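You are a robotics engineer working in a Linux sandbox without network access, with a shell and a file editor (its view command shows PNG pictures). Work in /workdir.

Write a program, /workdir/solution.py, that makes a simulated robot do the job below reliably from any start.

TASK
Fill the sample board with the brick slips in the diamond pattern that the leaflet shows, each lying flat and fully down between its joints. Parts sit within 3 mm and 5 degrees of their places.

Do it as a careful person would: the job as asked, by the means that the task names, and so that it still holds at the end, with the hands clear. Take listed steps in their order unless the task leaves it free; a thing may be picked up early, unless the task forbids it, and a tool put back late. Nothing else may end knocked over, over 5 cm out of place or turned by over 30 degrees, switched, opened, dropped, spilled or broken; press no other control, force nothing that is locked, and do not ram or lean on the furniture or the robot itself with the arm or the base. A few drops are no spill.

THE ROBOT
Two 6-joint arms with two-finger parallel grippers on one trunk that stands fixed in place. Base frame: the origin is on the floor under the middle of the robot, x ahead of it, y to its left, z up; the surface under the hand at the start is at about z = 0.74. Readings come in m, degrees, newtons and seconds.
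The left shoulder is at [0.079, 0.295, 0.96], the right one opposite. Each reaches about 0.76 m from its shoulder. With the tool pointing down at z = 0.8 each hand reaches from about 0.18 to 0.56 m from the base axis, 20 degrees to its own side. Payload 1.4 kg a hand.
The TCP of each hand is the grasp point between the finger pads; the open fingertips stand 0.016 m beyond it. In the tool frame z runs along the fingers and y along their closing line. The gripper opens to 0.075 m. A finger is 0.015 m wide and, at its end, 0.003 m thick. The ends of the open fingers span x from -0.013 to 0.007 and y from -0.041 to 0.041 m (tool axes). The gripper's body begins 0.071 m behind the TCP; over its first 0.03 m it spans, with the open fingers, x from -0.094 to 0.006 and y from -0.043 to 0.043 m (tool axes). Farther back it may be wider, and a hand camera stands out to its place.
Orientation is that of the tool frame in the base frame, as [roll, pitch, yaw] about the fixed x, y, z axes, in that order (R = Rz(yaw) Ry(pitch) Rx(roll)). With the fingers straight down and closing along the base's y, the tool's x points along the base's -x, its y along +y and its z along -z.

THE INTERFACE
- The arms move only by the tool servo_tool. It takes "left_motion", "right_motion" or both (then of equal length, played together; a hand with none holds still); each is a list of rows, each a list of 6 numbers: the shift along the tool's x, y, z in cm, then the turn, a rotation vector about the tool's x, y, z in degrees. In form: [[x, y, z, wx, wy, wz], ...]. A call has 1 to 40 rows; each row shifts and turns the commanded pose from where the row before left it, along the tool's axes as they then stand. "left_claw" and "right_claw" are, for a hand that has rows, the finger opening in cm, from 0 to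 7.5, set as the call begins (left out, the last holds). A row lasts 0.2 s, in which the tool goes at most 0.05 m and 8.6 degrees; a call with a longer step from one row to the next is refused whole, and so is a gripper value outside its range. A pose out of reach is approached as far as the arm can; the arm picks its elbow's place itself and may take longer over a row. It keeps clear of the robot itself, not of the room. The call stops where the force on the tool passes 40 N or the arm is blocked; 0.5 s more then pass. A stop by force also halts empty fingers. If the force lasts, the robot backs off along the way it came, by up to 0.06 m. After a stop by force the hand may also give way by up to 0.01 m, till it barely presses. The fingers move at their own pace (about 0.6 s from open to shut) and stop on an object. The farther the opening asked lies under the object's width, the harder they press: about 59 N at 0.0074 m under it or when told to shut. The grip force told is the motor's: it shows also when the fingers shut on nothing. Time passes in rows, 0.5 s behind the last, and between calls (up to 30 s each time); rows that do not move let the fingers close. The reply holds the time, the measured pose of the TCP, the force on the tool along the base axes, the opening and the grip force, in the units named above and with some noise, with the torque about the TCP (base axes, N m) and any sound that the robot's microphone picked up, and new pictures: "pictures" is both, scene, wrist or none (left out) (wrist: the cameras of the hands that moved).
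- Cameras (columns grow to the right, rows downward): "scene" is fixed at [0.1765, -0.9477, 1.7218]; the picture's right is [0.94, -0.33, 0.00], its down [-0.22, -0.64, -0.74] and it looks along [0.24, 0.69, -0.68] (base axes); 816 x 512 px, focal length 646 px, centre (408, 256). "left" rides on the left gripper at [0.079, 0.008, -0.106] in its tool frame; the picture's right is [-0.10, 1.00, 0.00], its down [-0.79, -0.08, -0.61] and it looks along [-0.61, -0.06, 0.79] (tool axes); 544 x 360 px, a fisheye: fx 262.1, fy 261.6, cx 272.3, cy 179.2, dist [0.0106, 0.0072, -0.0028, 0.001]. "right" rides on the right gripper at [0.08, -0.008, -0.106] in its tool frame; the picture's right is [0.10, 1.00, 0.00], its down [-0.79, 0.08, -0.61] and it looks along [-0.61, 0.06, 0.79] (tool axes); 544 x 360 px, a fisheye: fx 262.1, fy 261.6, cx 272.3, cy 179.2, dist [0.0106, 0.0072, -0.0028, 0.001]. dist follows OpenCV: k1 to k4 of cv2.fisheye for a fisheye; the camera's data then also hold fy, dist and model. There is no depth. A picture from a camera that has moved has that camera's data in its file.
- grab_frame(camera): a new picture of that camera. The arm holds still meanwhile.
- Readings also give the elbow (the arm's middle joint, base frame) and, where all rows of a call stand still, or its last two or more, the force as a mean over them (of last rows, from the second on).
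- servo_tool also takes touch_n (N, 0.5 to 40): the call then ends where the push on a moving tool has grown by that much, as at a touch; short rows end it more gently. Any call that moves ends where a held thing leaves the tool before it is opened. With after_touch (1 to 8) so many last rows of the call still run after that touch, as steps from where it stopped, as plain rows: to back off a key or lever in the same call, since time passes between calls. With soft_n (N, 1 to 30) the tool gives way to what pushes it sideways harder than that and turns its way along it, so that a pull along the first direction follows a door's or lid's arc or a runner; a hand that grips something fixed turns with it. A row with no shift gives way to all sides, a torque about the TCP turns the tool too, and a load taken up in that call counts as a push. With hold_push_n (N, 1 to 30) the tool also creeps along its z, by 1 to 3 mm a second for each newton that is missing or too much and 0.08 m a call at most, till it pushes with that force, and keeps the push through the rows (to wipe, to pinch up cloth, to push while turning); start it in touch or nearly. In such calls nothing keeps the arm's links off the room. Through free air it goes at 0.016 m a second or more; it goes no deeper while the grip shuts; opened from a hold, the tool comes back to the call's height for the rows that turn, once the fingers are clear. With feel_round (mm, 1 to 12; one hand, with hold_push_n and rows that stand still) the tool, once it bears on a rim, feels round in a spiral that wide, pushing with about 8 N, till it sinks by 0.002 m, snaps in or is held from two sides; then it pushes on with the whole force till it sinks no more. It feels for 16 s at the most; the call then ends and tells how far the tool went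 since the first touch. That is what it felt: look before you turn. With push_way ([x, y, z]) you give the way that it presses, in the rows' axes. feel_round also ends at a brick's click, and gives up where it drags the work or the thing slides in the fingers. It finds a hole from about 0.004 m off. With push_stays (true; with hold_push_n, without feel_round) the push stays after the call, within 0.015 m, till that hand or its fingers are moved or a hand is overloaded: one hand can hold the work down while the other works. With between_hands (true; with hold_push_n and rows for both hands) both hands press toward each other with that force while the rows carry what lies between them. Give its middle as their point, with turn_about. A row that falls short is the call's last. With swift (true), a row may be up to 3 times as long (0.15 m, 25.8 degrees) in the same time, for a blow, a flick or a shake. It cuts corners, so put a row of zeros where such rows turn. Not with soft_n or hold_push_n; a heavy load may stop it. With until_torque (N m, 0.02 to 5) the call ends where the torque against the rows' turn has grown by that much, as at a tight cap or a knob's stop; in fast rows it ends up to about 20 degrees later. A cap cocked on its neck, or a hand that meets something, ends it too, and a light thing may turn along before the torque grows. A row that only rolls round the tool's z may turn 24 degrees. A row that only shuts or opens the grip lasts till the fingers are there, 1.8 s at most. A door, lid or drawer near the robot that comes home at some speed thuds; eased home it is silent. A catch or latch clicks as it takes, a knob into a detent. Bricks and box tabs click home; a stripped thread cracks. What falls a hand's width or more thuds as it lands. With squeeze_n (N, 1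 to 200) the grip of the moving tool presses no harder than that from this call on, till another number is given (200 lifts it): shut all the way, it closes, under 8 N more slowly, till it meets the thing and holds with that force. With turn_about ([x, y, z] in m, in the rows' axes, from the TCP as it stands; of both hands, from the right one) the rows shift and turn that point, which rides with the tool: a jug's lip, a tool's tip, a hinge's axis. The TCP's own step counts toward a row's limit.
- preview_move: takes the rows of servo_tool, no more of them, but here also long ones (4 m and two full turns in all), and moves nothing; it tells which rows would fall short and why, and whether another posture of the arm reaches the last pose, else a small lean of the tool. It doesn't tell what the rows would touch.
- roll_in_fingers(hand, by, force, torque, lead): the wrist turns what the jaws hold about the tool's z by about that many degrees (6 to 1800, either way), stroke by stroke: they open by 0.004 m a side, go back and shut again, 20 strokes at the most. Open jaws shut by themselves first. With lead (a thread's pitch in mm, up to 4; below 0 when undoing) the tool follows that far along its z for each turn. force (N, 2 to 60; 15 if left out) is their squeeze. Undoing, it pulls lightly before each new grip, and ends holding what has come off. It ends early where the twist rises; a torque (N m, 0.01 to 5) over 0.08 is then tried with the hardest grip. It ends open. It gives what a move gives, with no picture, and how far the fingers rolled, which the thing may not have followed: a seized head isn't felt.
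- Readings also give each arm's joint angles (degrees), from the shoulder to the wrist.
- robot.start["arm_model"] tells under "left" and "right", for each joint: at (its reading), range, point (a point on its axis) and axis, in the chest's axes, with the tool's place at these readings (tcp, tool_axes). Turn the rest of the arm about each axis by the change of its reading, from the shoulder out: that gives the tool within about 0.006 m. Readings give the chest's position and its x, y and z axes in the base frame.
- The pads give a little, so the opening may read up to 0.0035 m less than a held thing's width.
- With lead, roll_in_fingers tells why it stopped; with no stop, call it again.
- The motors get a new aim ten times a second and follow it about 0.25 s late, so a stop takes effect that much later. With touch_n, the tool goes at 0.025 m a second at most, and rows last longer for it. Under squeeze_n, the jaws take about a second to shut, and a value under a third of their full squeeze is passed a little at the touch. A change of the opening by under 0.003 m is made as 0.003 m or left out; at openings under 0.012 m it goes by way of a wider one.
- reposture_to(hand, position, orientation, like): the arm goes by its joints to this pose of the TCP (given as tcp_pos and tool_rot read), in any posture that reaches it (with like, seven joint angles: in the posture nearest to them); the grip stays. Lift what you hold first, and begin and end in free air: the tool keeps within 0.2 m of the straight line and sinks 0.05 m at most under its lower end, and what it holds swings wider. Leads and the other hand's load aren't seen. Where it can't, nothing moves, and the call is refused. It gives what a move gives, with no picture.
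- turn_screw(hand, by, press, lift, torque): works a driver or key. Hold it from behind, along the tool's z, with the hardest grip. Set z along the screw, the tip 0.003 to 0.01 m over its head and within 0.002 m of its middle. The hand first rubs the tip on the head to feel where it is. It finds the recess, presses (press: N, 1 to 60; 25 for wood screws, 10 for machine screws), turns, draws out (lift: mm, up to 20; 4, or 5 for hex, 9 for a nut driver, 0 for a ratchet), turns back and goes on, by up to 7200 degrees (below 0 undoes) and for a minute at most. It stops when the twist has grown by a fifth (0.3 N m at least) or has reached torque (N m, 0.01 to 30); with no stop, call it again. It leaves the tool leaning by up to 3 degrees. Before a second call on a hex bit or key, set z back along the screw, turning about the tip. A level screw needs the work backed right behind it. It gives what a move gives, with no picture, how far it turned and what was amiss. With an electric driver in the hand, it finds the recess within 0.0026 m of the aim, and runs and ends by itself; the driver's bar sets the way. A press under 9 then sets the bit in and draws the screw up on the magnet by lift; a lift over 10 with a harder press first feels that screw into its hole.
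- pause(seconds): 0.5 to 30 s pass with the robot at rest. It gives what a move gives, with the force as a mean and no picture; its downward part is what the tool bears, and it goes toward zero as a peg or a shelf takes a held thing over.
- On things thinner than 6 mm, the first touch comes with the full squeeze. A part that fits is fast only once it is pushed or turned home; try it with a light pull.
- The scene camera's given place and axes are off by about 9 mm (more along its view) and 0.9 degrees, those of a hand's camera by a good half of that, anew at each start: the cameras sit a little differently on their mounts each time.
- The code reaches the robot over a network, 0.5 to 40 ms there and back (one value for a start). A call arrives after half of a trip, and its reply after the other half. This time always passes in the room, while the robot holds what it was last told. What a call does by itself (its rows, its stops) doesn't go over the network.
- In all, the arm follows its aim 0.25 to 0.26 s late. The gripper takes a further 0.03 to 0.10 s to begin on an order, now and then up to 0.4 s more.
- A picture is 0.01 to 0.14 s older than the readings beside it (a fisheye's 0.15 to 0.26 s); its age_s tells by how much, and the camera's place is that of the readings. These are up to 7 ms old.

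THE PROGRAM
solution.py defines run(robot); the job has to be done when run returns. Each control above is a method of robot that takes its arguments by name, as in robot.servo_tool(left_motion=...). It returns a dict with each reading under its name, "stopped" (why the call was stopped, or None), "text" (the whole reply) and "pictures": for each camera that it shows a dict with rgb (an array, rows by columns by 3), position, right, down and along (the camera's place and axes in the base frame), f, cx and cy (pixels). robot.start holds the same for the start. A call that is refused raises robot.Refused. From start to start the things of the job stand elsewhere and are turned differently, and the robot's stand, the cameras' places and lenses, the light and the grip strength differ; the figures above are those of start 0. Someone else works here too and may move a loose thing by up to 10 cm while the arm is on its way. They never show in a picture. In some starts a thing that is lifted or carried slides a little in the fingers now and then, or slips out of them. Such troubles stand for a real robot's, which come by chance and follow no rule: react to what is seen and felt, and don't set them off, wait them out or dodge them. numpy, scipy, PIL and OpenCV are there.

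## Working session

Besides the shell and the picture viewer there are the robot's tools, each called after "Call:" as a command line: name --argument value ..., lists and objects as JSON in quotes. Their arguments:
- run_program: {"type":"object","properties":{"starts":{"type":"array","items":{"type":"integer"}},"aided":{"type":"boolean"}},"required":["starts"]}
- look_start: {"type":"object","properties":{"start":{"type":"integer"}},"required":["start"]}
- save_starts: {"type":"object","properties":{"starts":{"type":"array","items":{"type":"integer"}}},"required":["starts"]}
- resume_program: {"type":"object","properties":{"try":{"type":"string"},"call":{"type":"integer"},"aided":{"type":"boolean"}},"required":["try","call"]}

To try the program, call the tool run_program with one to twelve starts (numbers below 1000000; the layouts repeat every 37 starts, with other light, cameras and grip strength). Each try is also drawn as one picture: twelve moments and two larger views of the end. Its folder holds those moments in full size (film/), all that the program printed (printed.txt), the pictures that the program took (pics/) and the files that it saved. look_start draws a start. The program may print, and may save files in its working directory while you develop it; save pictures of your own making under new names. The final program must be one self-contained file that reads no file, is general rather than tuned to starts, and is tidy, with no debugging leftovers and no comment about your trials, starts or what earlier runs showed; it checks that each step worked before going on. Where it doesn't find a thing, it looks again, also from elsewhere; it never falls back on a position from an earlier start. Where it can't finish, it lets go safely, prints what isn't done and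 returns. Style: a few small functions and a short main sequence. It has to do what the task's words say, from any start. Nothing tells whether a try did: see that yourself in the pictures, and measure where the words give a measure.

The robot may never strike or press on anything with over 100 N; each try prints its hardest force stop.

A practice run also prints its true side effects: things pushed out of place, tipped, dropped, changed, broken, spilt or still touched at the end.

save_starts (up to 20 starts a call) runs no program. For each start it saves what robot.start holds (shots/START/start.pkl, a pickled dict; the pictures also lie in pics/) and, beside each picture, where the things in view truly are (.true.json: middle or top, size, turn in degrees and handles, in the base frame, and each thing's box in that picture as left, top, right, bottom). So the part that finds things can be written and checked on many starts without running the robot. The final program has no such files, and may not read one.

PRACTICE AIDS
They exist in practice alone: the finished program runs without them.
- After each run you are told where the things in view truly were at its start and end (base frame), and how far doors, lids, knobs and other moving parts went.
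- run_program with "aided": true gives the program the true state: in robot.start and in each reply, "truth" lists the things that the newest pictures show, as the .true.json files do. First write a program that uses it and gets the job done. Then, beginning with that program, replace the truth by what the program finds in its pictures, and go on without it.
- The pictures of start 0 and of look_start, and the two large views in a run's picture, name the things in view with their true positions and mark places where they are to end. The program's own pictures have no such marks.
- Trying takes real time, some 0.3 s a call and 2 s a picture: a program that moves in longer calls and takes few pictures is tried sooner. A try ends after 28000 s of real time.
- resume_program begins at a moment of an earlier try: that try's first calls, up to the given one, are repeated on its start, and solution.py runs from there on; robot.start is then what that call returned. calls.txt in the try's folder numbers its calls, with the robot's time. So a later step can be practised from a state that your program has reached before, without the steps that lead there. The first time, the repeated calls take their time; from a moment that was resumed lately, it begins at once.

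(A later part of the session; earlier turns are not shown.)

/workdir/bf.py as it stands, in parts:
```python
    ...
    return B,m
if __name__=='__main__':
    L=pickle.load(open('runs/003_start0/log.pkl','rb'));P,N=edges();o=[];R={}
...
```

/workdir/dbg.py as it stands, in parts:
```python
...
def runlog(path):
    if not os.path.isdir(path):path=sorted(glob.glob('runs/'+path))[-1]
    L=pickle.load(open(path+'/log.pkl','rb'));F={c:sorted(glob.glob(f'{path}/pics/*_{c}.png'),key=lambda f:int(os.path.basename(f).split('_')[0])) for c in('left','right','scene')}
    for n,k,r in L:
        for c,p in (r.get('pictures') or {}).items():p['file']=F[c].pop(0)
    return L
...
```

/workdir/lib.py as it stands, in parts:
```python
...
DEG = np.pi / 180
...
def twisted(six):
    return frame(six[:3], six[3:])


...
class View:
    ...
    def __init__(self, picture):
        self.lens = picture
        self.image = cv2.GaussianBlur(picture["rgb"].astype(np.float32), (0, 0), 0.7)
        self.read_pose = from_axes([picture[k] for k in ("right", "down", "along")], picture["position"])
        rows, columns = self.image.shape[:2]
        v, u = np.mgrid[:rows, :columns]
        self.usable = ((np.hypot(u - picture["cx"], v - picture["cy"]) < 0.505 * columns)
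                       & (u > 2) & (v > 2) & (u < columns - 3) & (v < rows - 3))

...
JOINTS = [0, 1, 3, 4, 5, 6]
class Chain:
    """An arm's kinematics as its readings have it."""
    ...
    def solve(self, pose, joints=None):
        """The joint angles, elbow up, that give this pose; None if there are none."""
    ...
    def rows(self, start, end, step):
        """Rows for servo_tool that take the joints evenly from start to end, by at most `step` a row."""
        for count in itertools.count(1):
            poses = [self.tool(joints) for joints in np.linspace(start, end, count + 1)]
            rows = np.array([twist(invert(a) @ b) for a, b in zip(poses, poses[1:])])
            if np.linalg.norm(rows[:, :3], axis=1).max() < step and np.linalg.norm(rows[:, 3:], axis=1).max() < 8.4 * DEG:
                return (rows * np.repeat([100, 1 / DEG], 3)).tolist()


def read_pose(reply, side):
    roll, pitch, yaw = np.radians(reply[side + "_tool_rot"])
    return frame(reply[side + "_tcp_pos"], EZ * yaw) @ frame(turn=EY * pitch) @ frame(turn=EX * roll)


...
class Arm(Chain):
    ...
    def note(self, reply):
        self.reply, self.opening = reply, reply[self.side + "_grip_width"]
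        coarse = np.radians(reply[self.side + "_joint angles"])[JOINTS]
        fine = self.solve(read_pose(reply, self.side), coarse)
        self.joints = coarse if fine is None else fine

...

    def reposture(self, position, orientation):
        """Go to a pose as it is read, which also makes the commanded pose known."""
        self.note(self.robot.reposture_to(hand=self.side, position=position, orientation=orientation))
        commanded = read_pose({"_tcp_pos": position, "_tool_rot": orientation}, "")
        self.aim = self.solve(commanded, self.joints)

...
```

Call:
run_program --starts '[4]' --aided true

```text
start 4: the program ran to its end; ended at 266 s after 104 calls; force stops 0; side effects: none; picture: runs/008_start4/film.png
truly, at the start (base frame, m): red brick slip middle [0.599, -0.249, 0.75], turned -89.0 degrees; yellow brick slip middle [0.394, 0.437, 0.75], turned -103.0 degrees; red brick slip middle [0.283, -0.409, 0.75], turned -94.0 degrees; red half slip middle [0.676, -0.335, 0.75], turned -125.0 degrees; grey brick slip middle [0.38, 0.266, 0.75], turned -83.0 degrees; grey brick slip middle [0.395, -0.262, 0.75], turned -89.0 degrees; red half slip middle [0.56, 0.395, 0.75], turned -79.0 degrees; grey brick slip middle [0.359, -0.392, 0.75], turned -90.0 degrees; grey brick slip middle [0.512, -0.254, 0.75], turned -63.0 degrees; red half slip middle [0.465, -0.424, 0.75], turned -107.0 degrees; grey brick slip middle [0.573, 0.263, 0.75], turned -101.0 degrees; grey brick slip middle [0.284, -0.254, 0.75], turned -96.0 degrees; red half slip middle [0.477, 0.404, 0.75], turned -83.0 degrees; red brick slip middle [0.475, 0.254, 0.75], turned -67.0 degrees; yellow brick slip middle [0.297, 0.263, 0.75], turned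 -90.0 degrees; red brick slip middle [0.307, 0.446, 0.75], turned -96.0 degrees
truly, at the end (base frame, m): red brick slip middle [0.599, -0.249, 0.75], turned -89.0 degrees; red brick slip middle [0.275, -0.454, 0.75], turned -95.0 degrees; red half slip middle [0.676, -0.335, 0.75], turned -125.0 degrees; grey brick slip middle [0.389, 0.278, 0.75], turned -84.0 degrees; grey brick slip middle [0.4, -0.303, 0.75], turned -90.0 degrees; red half slip middle [0.56, 0.395, 0.75], turned -79.0 degrees; grey brick slip middle [0.381, -0.421, 0.75], turned -91.0 degrees; grey brick slip middle [0.512, -0.254, 0.75], turned -63.0 degrees; red half slip middle [0.465, -0.424, 0.75], turned -107.0 degrees; grey brick slip middle [0.573, 0.263, 0.75], turned -101.0 degrees; grey brick slip middle [0.28, -0.271, 0.75], turned -96.0 degrees; red half slip middle [0.477, 0.404, 0.75], turned -83.0 degrees; red brick slip middle [0.475, 0.254, 0.75], turned -67.0 degrees; yellow brick slip middle [0.286, 0.314, 0.75], turned -90.0 degrees; red brick slip middle [0.306, 0.476, 0.75], turned -95.0 degrees; sample board middle [0.425, 0.0, 0.753], turned -90.0 degrees
```

```bash
cd /workdir && cat runs/008_start4/trace.txt | awk '/TEST|slid|board|refit/ || /go/' | cut -c1-90 | tail -n +4 | grep -v board
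```

```text
  7 TEST yellow 0 180 15 0 0.030
  8 refit 0.880 50 [-0.2  0.4 -0.8 -0.1 -0.1  0.1]
  9   go [-0.3 -0.2 -0.4 -0.1  0.2  0.2] [-0.7, 0.6, 0.0]
 10   go [-0.8 -0.2  3.4 -0.2  0.1 -0. ] [0.5, -0.5, 3.9]
 11   go [ 0.6 -0.7 30.8  0.1  0.8  0. ] [4.0, 1.1, 22.9]
 12   go [ -0.2 -31.2  30.8  -7.9   1.8   3.2] [3.9, -5.6, 19.8]
 13   go [-2.3 27.3 -2.5  7.2 -0.2 -3. ] [-0.9, 0.0, -1.2]
 13 slid [-10.5  50.6  -0.1   0.1   0.    0.1]
 13 TEST half 0.030 180 0 0 0.020
 14 refit 0.763 59 [ 0.9 -1.4 -2.7 -0.6 -0.1  0.1]
 15   go [-1.3 -0.2  0.2  0.  -0.1 -0.3] [0.5, 0.0, 0.5]
 16   go [-1.5 -0.5 -0.1 -0.   0.5  0.1] [-1.9, -0.9, 1.6]
 17   go [-0.1 -0.6  0.1 -0.1  0.2 -0.1] [1.8, 0.7, -0.7]
 18   go [ 0.4 -0.7  1.8  0.  -0.2 -0.1] [-0.2, 0.9, 1.9]
 19   go [ 0.3 -0.1 20.2  0.  -0.1  0. ] [-1.0, -0.7, 19.5]
 20   go [  0.5 -25.4  21.3  -5.1   0.5   0.5] [-0.5, -8.7, 18.7]
 21   go [-4.9  9.9  0.7  3.6  1.7 -0.2] [0.7, -1.3, -1.8]
 21 slid [  0.4  56.    0.5   0.2   0.4   0.1]
 21 TEST grey 0 100 0 20 0.030
 22 refit 0.935 108 [-2.9  2.3 -1.9  0.4  0.7  0. ]
 23   go [ 2.3 -0.2  1.8  0.1 -0.4 -0.1] [0.2, 0.2, 0.3]
 24   go [ 0.3 -0.4 -0.8  0.  -0.   0. ] [-0.2, 0.4, 0.7]
 25   go [-0.3 -0.1  2.7  0.   0.2 -0.1] [-0.3, 0.9, 2.3]
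 26   go [ 0.6 -0.4 30.2  0.6  0.4  0.4] [-0.8, -0.3, 15.4]
 27   go [ -1.  -23.6  30.1  -3.    1.1   1. ] [3.0, -6.6, 16.5]
 28   go [ 2.6 19.2 -1.2  2.6 -0.3 -0.9] [-0.1, -0.6, -1.6]
 28 slid [ 9.6 14.9  1.5  0.2 -0.6 -1.6]
 28 TEST yellow 0 180 -15 0 0.045
 29 refit 1.000 104 [ 0.5 -2.2 -3.2 -0.7 -0.   0.1]
 30   go [ 0.3  0.3  2.7  0.2 -0.3  0.2] [-0.4, -0.3, 0.5]
 31   go [-2.1 -0.6 -2.5 -0.3  0.4 -0.3] [-1.1, -0.3, 0.8]
 32   go [-1.5  0.7 -1.6  0.1  0.4  0. ] [0.1, 0.3, -0.6]
 33   go [-1.1 -0.2 -1.3 -0.1  0.3 -0. ] [1.0, 0.8, -0.5]
 34   go [ 0.9  0.3  1.2 -0.2 -0.4 -0. ] [0.4, -0.4, 0.3]
 35   go [ 2.6  1.   3.2  0.1 -0.6  0.2] [0.6, -0.6, 1.9]
 36   go [ 1.2  1.3 41.3 -0.2  0.   0.5] [-8.7, -3.4, 31.6]
 37   go [  2.4 -31.5  44.1  -8.5  -0.4   0.8] [-5.6, -7.5, 29.6]
 38   go [-9.4 14.2 -2.7  5.   2.6  0.9] [0.4, -0.9, -1.3]
 38 slid [  7.8  41.6   0.3   0.2   0.2   0.2]
 40   go [ 3.7 -0.1  1.  -0.2 -0.4  0.2] [1.0, 0.1, 0.8]
 41   go [-1.8  0.1 -3.5  0.2  0.2 -0. ] [3.8, -2.2, -0.8]
 42   go [ 1.8  0.2  2.9 -0.1 -0.   0.2] [-0.2, 0.2, -0.6]
 43   go [ 0.8 -1.6  3.3 -0.1 -0.1 -0.3] [1.6, -1.4, 0.1]
 44   go [-1.7  0.4 -3.6  0.2  0.2  0.4] [2.5, -1.6, -0.4]
 45   go [ 0.9 -1.   1.   0.2  0.2  0.2] [-2.3, 2.3, 0.0]
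 46   go [ 1.7 -0.4  1.5 -0.3 -0.3  0.1] [3.2, -2.2, -0.3]
 47   go [ 1.2 -1.6  3.  -0.2 -0.2 -0. ] [-1.9, 2.6, 2.2]
 48   go [ 2.1 -1.2  4.9 -0.1 -0.1  0.1] [1.8, -2.9, 4.6]
 49   go [ 1.8 -1.3  8.7 -0.4 -0.4  0. ] [2.0, -2.3, 4.8]
 50   go [-2.   1.1 -4.   0.3  0.5 -0.2] [-1.1, 0.2, 0.1]
 55 TEST red 0 180 0 0 0.015
 56 refit 1.000 101 [ 1.1 -0.4 -1.5  0.4 -0.   0.2]
 57   go [-1.4 -1.1 -2.3 -0.   0.3 -0.1] [0.0, 0.0, 0.7]
 58   go [ 4.2 -0.7  2.5 -0.3 -0.5  0.1] [1.1, -0.7, -0.9]
 59   go [-0.7  0.2 -0.8  0.1 -0.  -0.1] [-1.1, -0.2, 1.0]
 60   go [-0.9  0.3 -0.5 -0.1  0.2  0.1] [-0.6, 0.7, 0.0]
 61   go [-0.3  0.2 -0.1 -0.1  0.1  0.1] [0.1, 0.9, 0.5]
 62   go [-0.1  0.2  2.7  0.1 -0.   0.1] [0.2, -0.3, 4.3]
 63   go [-0.2 -0.3 16.3 -0.   0.1 -0.1] [-1.0, 1.2, 18.3]
 64   go [-0.9 26.8 16.8  6.7  0.6 -1.3] [2.0, 6.7, 15.1]
 65   go [ -9.8 -18.7   1.4  -4.6   2.4   1. ] [0.5, -0.3, -1.3]
 65 slid [ -9.1 -44.6   1.2  -0.7   0.5 179.5]
 65 TEST grey 0.030 180 25 0 0.030
 66 refit 1.000 62 [ 0.7  0.1  0.8 -0.   0.1  0.2]
 67   go [ 0.7 -0.7  1.4 -0.1 -0.1 -0.2] [0.0, 0.0, 1.0]
 68   go [ 0.1  0.7 -0.   0.   0.   0.3] [0.9, -0.4, 1.1]
 69   go [-0.6 -0.1  4.6 -0.2  0.2 -0.3] [-0.3, 0.2, 4.1]
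 70   go [-0.   1.3 32.4  0.   1.8  0. ] [6.2, 0.3, 18.0]
 71   go [-11.3  13.8  32.7   1.9   4.9  -2.4] [3.6, 4.6, 14.2]
 72   go [ 0.5 -9.8 -0.9 -1.5  0.1  1.5] [0.0, -0.4, -1.2]
 72 slid [ -4.5 -17.5   0.4   0.1  -0.1 180. ]
 72 TEST grey 0.030 -100 0 0 0.030
 73 refit 1.000 78 [ 0.4  0.7 -1.7  0.   0.   0. ]
 74   go [-0.4 -0.6  0.   0.1  0.  -0.2] [0.1, 0.6, 0.7]
 75   go [-0.4 -0.4  1.7  0.1  0.   0.1] [0.4, 0.2, 5.3]
 76   go [-0.3 -0.6 29.8 -1.5  0.4 -0.3] [-5.1, 4.9, 27.6]
 77   go [-1.6 31.8 28.1  6.2  1.1  0.9] [-6.1, 13.4, 31.6]
 78   go [ -9.  -25.3   1.1  -4.9   1.2  -0.7] [-0.8, 0.7, -0.2]
 78 slid [ 21.1 -29.    0.6  -0.2   0.2 178.9]
 78 TEST grey 0 180 0 0 0.050
 79 refit 1.000 102 [-0.5 -0.4 -1.2  0.6  0.3 -0. ]
 80   go [-1.  -0.3 -0.4  0.  -0.1 -0.1] [-1.1, -0.3, 0.8]
 81   go [-1.6 -0.4 -1.2  0.   0.1 -0.1] [-1.2, -0.6, 1.2]
 82   go [ 0.4 -0.2 -1.1  0.   0.1  0. ] [-2.2, 0.5, 0.2]
 83   go [-0.3  0.1 -0.6 -0.1  0.2  0. ] [1.2, 0.5, -1.7]
 84   go [-1.6 -0.9  2.1 -0.1  0.8 -0.3] [-0.4, -0.1, 3.9]
 85   go [-1.4  0.4 49.5 -0.2  1.8  0.2] [-2.6, -0.5, 29.7]
 86   go [-1.4 32.2 49.3  8.   2.  -0.8] [-0.8, 4.6, 28.1]
 87   go [  0.5 -29.5  -3.2  -7.7  -0.2   0.8] [1.0, 0.0, -0.7]
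 87 slid [  5.1 -41.3   0.1  -0.8   0.1 178.7]
 89   go [ 0.7 -0.6  4.2  0.2 -0.3 -0. ] [0.9, 0.5, -0.1]
 90   go [-1.  -0.9  0.4 -0.1  0.2 -0.2] [-1.5, -1.6, 0.4]
 91   go [-0.9 -0.9 -0.9 -0.1  0.1  0.2] [0.0, -0.5, 0.3]
 92   go [ 1.   0.8 -3.9  0.1 -0.3  0.2] [0.6, 0.9, 0.0]
 93   go [ 0.8 -1.5 -1.5 -0.2  0.2 -0.2] [0.1, -0.1, -1.2]
 94   go [ 0.6  0.4  1.5  0.  -0.1 -0. ] [2.9, 0.3, -0.4]
 95   go [ 0.5  1.4  1.4  0.1 -0.2  0.2] [0.4, -0.3, 0.9]
 96   go [ 3.3  0.8  3.7  0.2 -0.5 -0.4] [0.8, -0.1, 0.0]
 97   go [ 2.2  2.2  5.   0.3 -0.6  0.2] [3.7, 2.4, 2.7]
 98   go [ 3.6  1.4  8.7  0.5 -0.6 -0.4] [2.9, 1.2, 3.3]
 99   go [-2.6 -2.  -5.7 -0.4  0.6 -0. ] [0.9, 0.4, -0.3]
100   go [-0.8  0.6 -1.3 -0.2  0.2  0.4] [2.1, 1.5, -0.4]
101   go [ 1.9  0.8  2.2  0.1 -0.2 -0.2] [-0.3, 0.5, 1.1]
102   go [-0.3  0.3 -0.8 -0.1 -0.1  0.1] [2.3, 1.7, 0.0]
103   go [ 3.4 34.8 -1.2  6.7 -1.9  0.1] [0.7, 8.1, -4.4]
104   go [ 4.  -2.2  3.8 -0.3 -0.6 -0.1] [-0.4, -0.6, -0.6]
```

View /workdir/runs/008_start4/film.png

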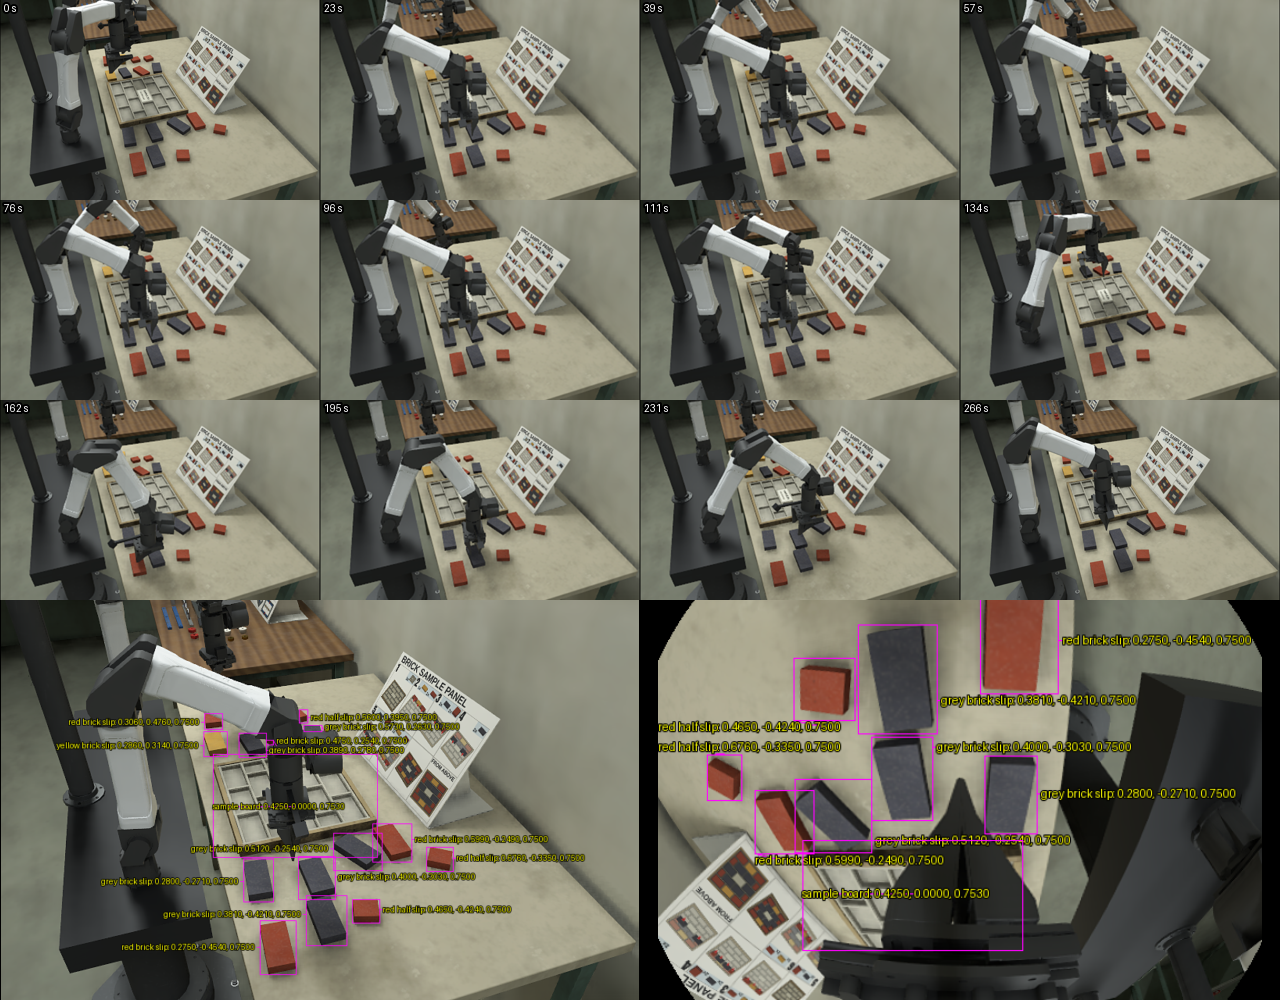

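```bash
cd /workdir && cat > an15.py <<'E'
from dbg import *
import sys
def joints(path,side):
    L=runlog(path);K=Chain(L[0][2],side);out=[];C=None;aim=K.zero;q=K.zero
    for i,(n,k,r) in enumerate(L):
        if n=='reposture_to' and k['hand']==side:C=read_pose({'_tcp_pos':k['position'],'_tool_rot':k['orientation']},'')
        elif n=='servo_tool' and side+'_motion' in k:
            for row in k[side+'_motion']:C=C@twisted(np.array(row)*np.repeat([.01,DEG],3))
        else:continue
        q2=K.solve(read_pose(r,side),np.radians(r[side+'_joint angles'])[JOINTS])
        if r['stopped']:C=read_pose(r,side)
        a2=K.solve(C,q2);out.append((i+1,(a2-aim)/DEG,(q2-q)/DEG,(a2-q2)/DEG,q2/DEG));aim,q=a2,q2
    return out
if __name__=='__main__':
  np.set_printoptions(precision=2,floatmode='fixed',sign=' ',formatter={'float':lambda x:'%6.2f'%x})
  for path,side,rng in(('008*','left',range(29,47)),('008*','right',list(range(56,62))+list(range(88,97))),('007*','left',range(8,27))):
    for i,da,dq,lag,q in joints(path,side):
        if i in rng:print(i,'daim',da[:5],'dq',dq[:5],'lag',lag[:5])
    print()
E
python3 an15.py
```

```text
29 daim [-27.66 -17.10  22.35 -38.83  -0.10] dq [-27.44 -17.69  22.48 -38.72   0.64] lag [ -0.19  -0.11  -0.47   0.18  -0.18]
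30 daim [ -0.15   7.39   2.31  -8.75  -0.54] dq [ -0.22   6.12   2.18  -8.53  -0.24] lag [ -0.11   1.17  -0.34  -0.04  -0.48]
31 daim [ -0.02   0.39  -0.12  -0.04  -0.09] dq [ -0.14   0.92  -0.05   0.04  -0.38] lag [  0.01   0.64  -0.41  -0.13  -0.19]
32 daim [  0.13  -1.26  -0.07   0.01   0.65] dq [  0.06  -0.09  -0.11  -0.02   0.52] lag [  0.08  -0.52  -0.38  -0.10  -0.06]
33 daim [  0.05  -0.19   0.01  -0.06  -0.48] dq [  0.05  -0.04  -0.01   0.03  -0.21] lag [  0.08  -0.67  -0.36  -0.19  -0.33]
34 daim [  0.01  -0.16   0.02   0.00  -0.05] dq [ -0.12  -0.43   0.02  -0.18  -0.40] lag [  0.21  -0.41  -0.36  -0.00   0.03]
35 daim [ -0.02   2.52   0.50  -1.55   0.33] dq [  0.07   0.98   0.17  -1.48   0.27] lag [  0.11   1.13  -0.03  -0.07   0.09]
36 daim [ -0.02   7.22   1.44  -8.66   0.01] dq [ -0.14   1.25  -0.10  -0.49   0.00] lag [  0.23   7.10   1.51  -8.25   0.10]
37 daim [ -5.88   2.43  -5.13   3.15  -1.59] dq [ -4.53   2.51  -5.04   5.91  -8.42] lag [ -1.12   7.02   1.43 -11.02   6.93]
38 daim [  0.98 -13.74  -5.35  21.04  -0.87] dq [ -0.00  -6.44  -2.89   9.45   5.77] lag [ -0.14  -0.28  -1.03   0.57   0.28]
39 daim [ 63.53  38.46 -62.65  35.77   6.78] dq [ 63.10  37.37 -62.93  35.59   6.84] lag [  0.29   0.81  -0.75   0.76   0.22]
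40 daim [  0.40   0.39   4.55  -5.29   0.03] dq [  0.24   0.69   3.25  -4.41   0.21] lag [  0.45   0.52   0.55  -0.12   0.04]
41 daim [  0.16  -1.13   0.59  -0.07  -0.47] dq [  0.37  -0.06   1.26  -0.40  -0.07] lag [  0.24  -0.55  -0.12   0.21  -0.36]
42 daim [ -0.49  -0.15  -1.07   0.77  -0.04] dq [ -0.31  -0.06  -1.41   1.05  -0.08] lag [  0.06  -0.65   0.21  -0.08  -0.32]
43 daim [  0.39  -0.11   0.78  -0.56   0.17] dq [  0.29   0.05  -0.20   0.07   0.05] lag [  0.16  -0.81   1.19  -0.70  -0.21]
44 daim [ -0.27  -0.15   0.83  -0.57  -0.07] dq [ -0.07  -0.17   1.98  -1.37  -0.05] lag [ -0.04  -0.79   0.05   0.10  -0.22]
45 daim [ -0.04   1.55  -0.63   0.09   0.14] dq [ -0.01   1.11  -2.55   1.50   0.08] lag [ -0.07  -0.35   1.97  -1.31  -0.16]
46 daim [ -0.02  -1.17   0.65  -0.69  -0.17] dq [ -0.13  -0.94   2.33  -2.17  -0.07] lag [  0.04  -0.57   0.29   0.17  -0.26]

56 daim [-19.95  -8.24  37.83 -29.41   0.15] dq [-19.64  -8.22  37.70 -28.50   0.06] lag [ -0.60  -0.81   0.56  -0.47  -0.22]
57 daim [ -0.49   8.44   3.55 -10.59  -0.32] dq [ -0.86   7.28   3.73 -11.07  -0.35] lag [ -0.23   0.35   0.39   0.01  -0.19]
58 daim [  0.62  -1.60  -1.19   0.78  -0.08] dq [  0.51  -0.63  -0.79   0.66  -0.02] lag [ -0.13  -0.63  -0.01   0.13  -0.25]
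59 daim [ -0.44   1.29   1.09  -0.53  -0.06] dq [ -0.34   0.20   0.88  -0.55  -0.20] lag [ -0.23   0.46   0.21   0.15  -0.11]
60 daim [  0.26  -0.42  -0.63   0.32   0.59] dq [  0.18  -0.00  -0.04   0.14   0.27] lag [ -0.15   0.04  -0.39   0.33   0.22]
61 daim [ -0.20  -0.23  -0.13   0.07  -0.52] dq [  0.00  -0.05  -0.08   0.04  -0.04] lag [ -0.36  -0.15  -0.43   0.36  -0.26]
88 daim [ 36.23  33.33 -55.83  22.11  -1.10] dq [ 35.87  32.36 -56.89  23.18  -0.76] lag [  0.14  -0.11   0.69  -0.45   0.03]
89 daim [  0.10  -1.17   4.05  -4.84   0.05] dq [ -0.02  -0.98   5.04  -5.50   0.00] lag [  0.26  -0.31  -0.29   0.22   0.09]
90 daim [  0.08   1.13   0.25  -0.15   0.04] dq [  0.07   0.54  -0.10   0.14  -0.03] lag [  0.27   0.28   0.05  -0.07   0.15]
91 daim [  0.04   0.13  -0.23   0.18   0.06] dq [  0.04   0.04   0.20  -0.32   0.06] lag [  0.27   0.38  -0.38   0.43   0.16]
92 daim [  0.00   0.11  -0.37  -0.35  -0.04] dq [  0.05   0.46  -0.30  -0.61   0.06] lag [  0.22   0.02  -0.46   0.69   0.06]
93 daim [ -0.35  -0.86  -0.17   0.59  -0.18] dq [ -0.24   0.15  -0.75   1.19  -0.03] lag [  0.11  -0.98   0.13   0.09  -0.08]
94 daim [  0.34  -0.13   0.54  -0.58  -0.03] dq [  0.20  -0.20   0.34  -0.50   0.00] lag [  0.26  -0.92   0.33   0.01  -0.12]
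95 daim [  0.00   1.16   0.30  -0.50  -0.02] dq [  0.11   0.22   0.25  -0.62  -0.03] lag [  0.15   0.01   0.38   0.12  -0.10]
96 daim [ -0.54   0.08   0.19  -0.33  -0.01] dq [ -0.26   0.11  -0.33  -0.08   0.09] lag [ -0.14  -0.01   0.90  -0.13  -0.20]

8 daim [ 14.46  23.97  -9.00 -14.33  -0.65] dq [ 14.48  22.60  -8.09 -13.81  -0.29] lag [  0.08   0.52  -0.17  -0.51  -0.20]
9 daim [  0.12   3.18   3.40  -5.95  -0.32] dq [ -0.06   3.01   3.25  -6.39  -0.39] lag [  0.26   0.70  -0.01  -0.07  -0.13]
10 daim [  0.11   0.12  -0.85   0.47   0.59] dq [  0.24   0.29  -0.64   0.50   0.40] lag [  0.13   0.53  -0.22  -0.09   0.06]
11 daim [ -0.23  -1.49  -0.04  -0.21  -0.40] dq [ -0.15  -0.30   0.21  -0.41  -0.04] lag [  0.06  -0.66  -0.47   0.11  -0.30]
12 daim [  0.16   3.41   1.28  -2.66  -0.06] dq [  0.06   2.04   0.92  -2.52  -0.41] lag [  0.15   0.71  -0.11  -0.03   0.05]
13 daim [  0.01   0.10  -0.40  -0.04   0.37] dq [  0.08   0.21  -0.31  -0.04   0.34] lag [  0.08   0.60  -0.21  -0.03   0.09]
14 daim [  0.00   0.00  -0.00  -0.00   0.00] dq [ -0.02   0.17  -0.30   0.13  -0.00] lag [  0.10   0.43   0.09  -0.16   0.09]
15 daim [ -0.11  -7.34  -4.09  10.01  -0.03] dq [ -0.07  -5.14  -3.71   9.60  -0.13] lag [  0.06  -1.76  -0.29   0.25   0.18]
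16 daim [ 33.09 -18.70  33.38 -15.14   0.06] dq [ 32.86 -19.59  33.27 -15.00  -0.44] lag [  0.30  -0.87  -0.18   0.11   0.69]
17 daim [  0.11   3.70   0.58  -2.10   0.30] dq [  0.19   2.45   0.60  -2.42   0.24] lag [  0.22   0.37  -0.20   0.43   0.74]
18 daim [ -0.12  -1.63  -0.13   0.08   0.46] dq [  0.04  -0.18   0.06   0.09   0.56] lag [  0.06  -1.08  -0.40   0.43   0.64]
19 daim [ -0.08   2.70   0.67  -1.67   0.06] dq [  0.05   1.26   0.60  -1.73   0.29] lag [ -0.08   0.35  -0.33   0.49   0.41]
20 daim [ -0.00  -1.51  -0.08   0.02  -0.66] dq [ -0.12  -0.04  -0.01   0.06  -0.42] lag [  0.04  -1.12  -0.40   0.45   0.18]
21 daim [  0.00  -0.04  -0.09   0.07   0.52] dq [  0.05  -0.05  -0.10  -0.08   0.21] lag [ -0.01  -1.12  -0.39   0.59   0.49]
22 daim [ -0.00   0.00  -0.00   0.00  -0.00] dq [ -0.02  -0.00   0.00  -0.00  -0.00] lag [  0.01  -1.12  -0.39   0.59   0.49]
23 daim [ -0.10   1.67  -0.08   0.07  -0.20] dq [ -0.09   0.47  -0.27   0.50   0.02] lag [  0.01   0.08  -0.21   0.17   0.27]
24 daim [ -0.03  -1.48   0.10  -0.10  -0.17] dq [  0.04  -0.38   0.02  -0.35  -0.16] lag [ -0.06  -1.02  -0.14   0.41   0.26]
25 daim [ -0.00   1.27   0.10  -0.02   0.33] dq [ -0.04   0.11   0.13  -0.17   0.07] lag [ -0.02   0.13  -0.16   0.57   0.52]
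26 daim [ -0.02  -0.54   0.02  -0.14   0.03] dq [  0.00  -0.04   0.01   0.11   0.07] lag [ -0.03  -0.36  -0.15   0.32   0.47]
```

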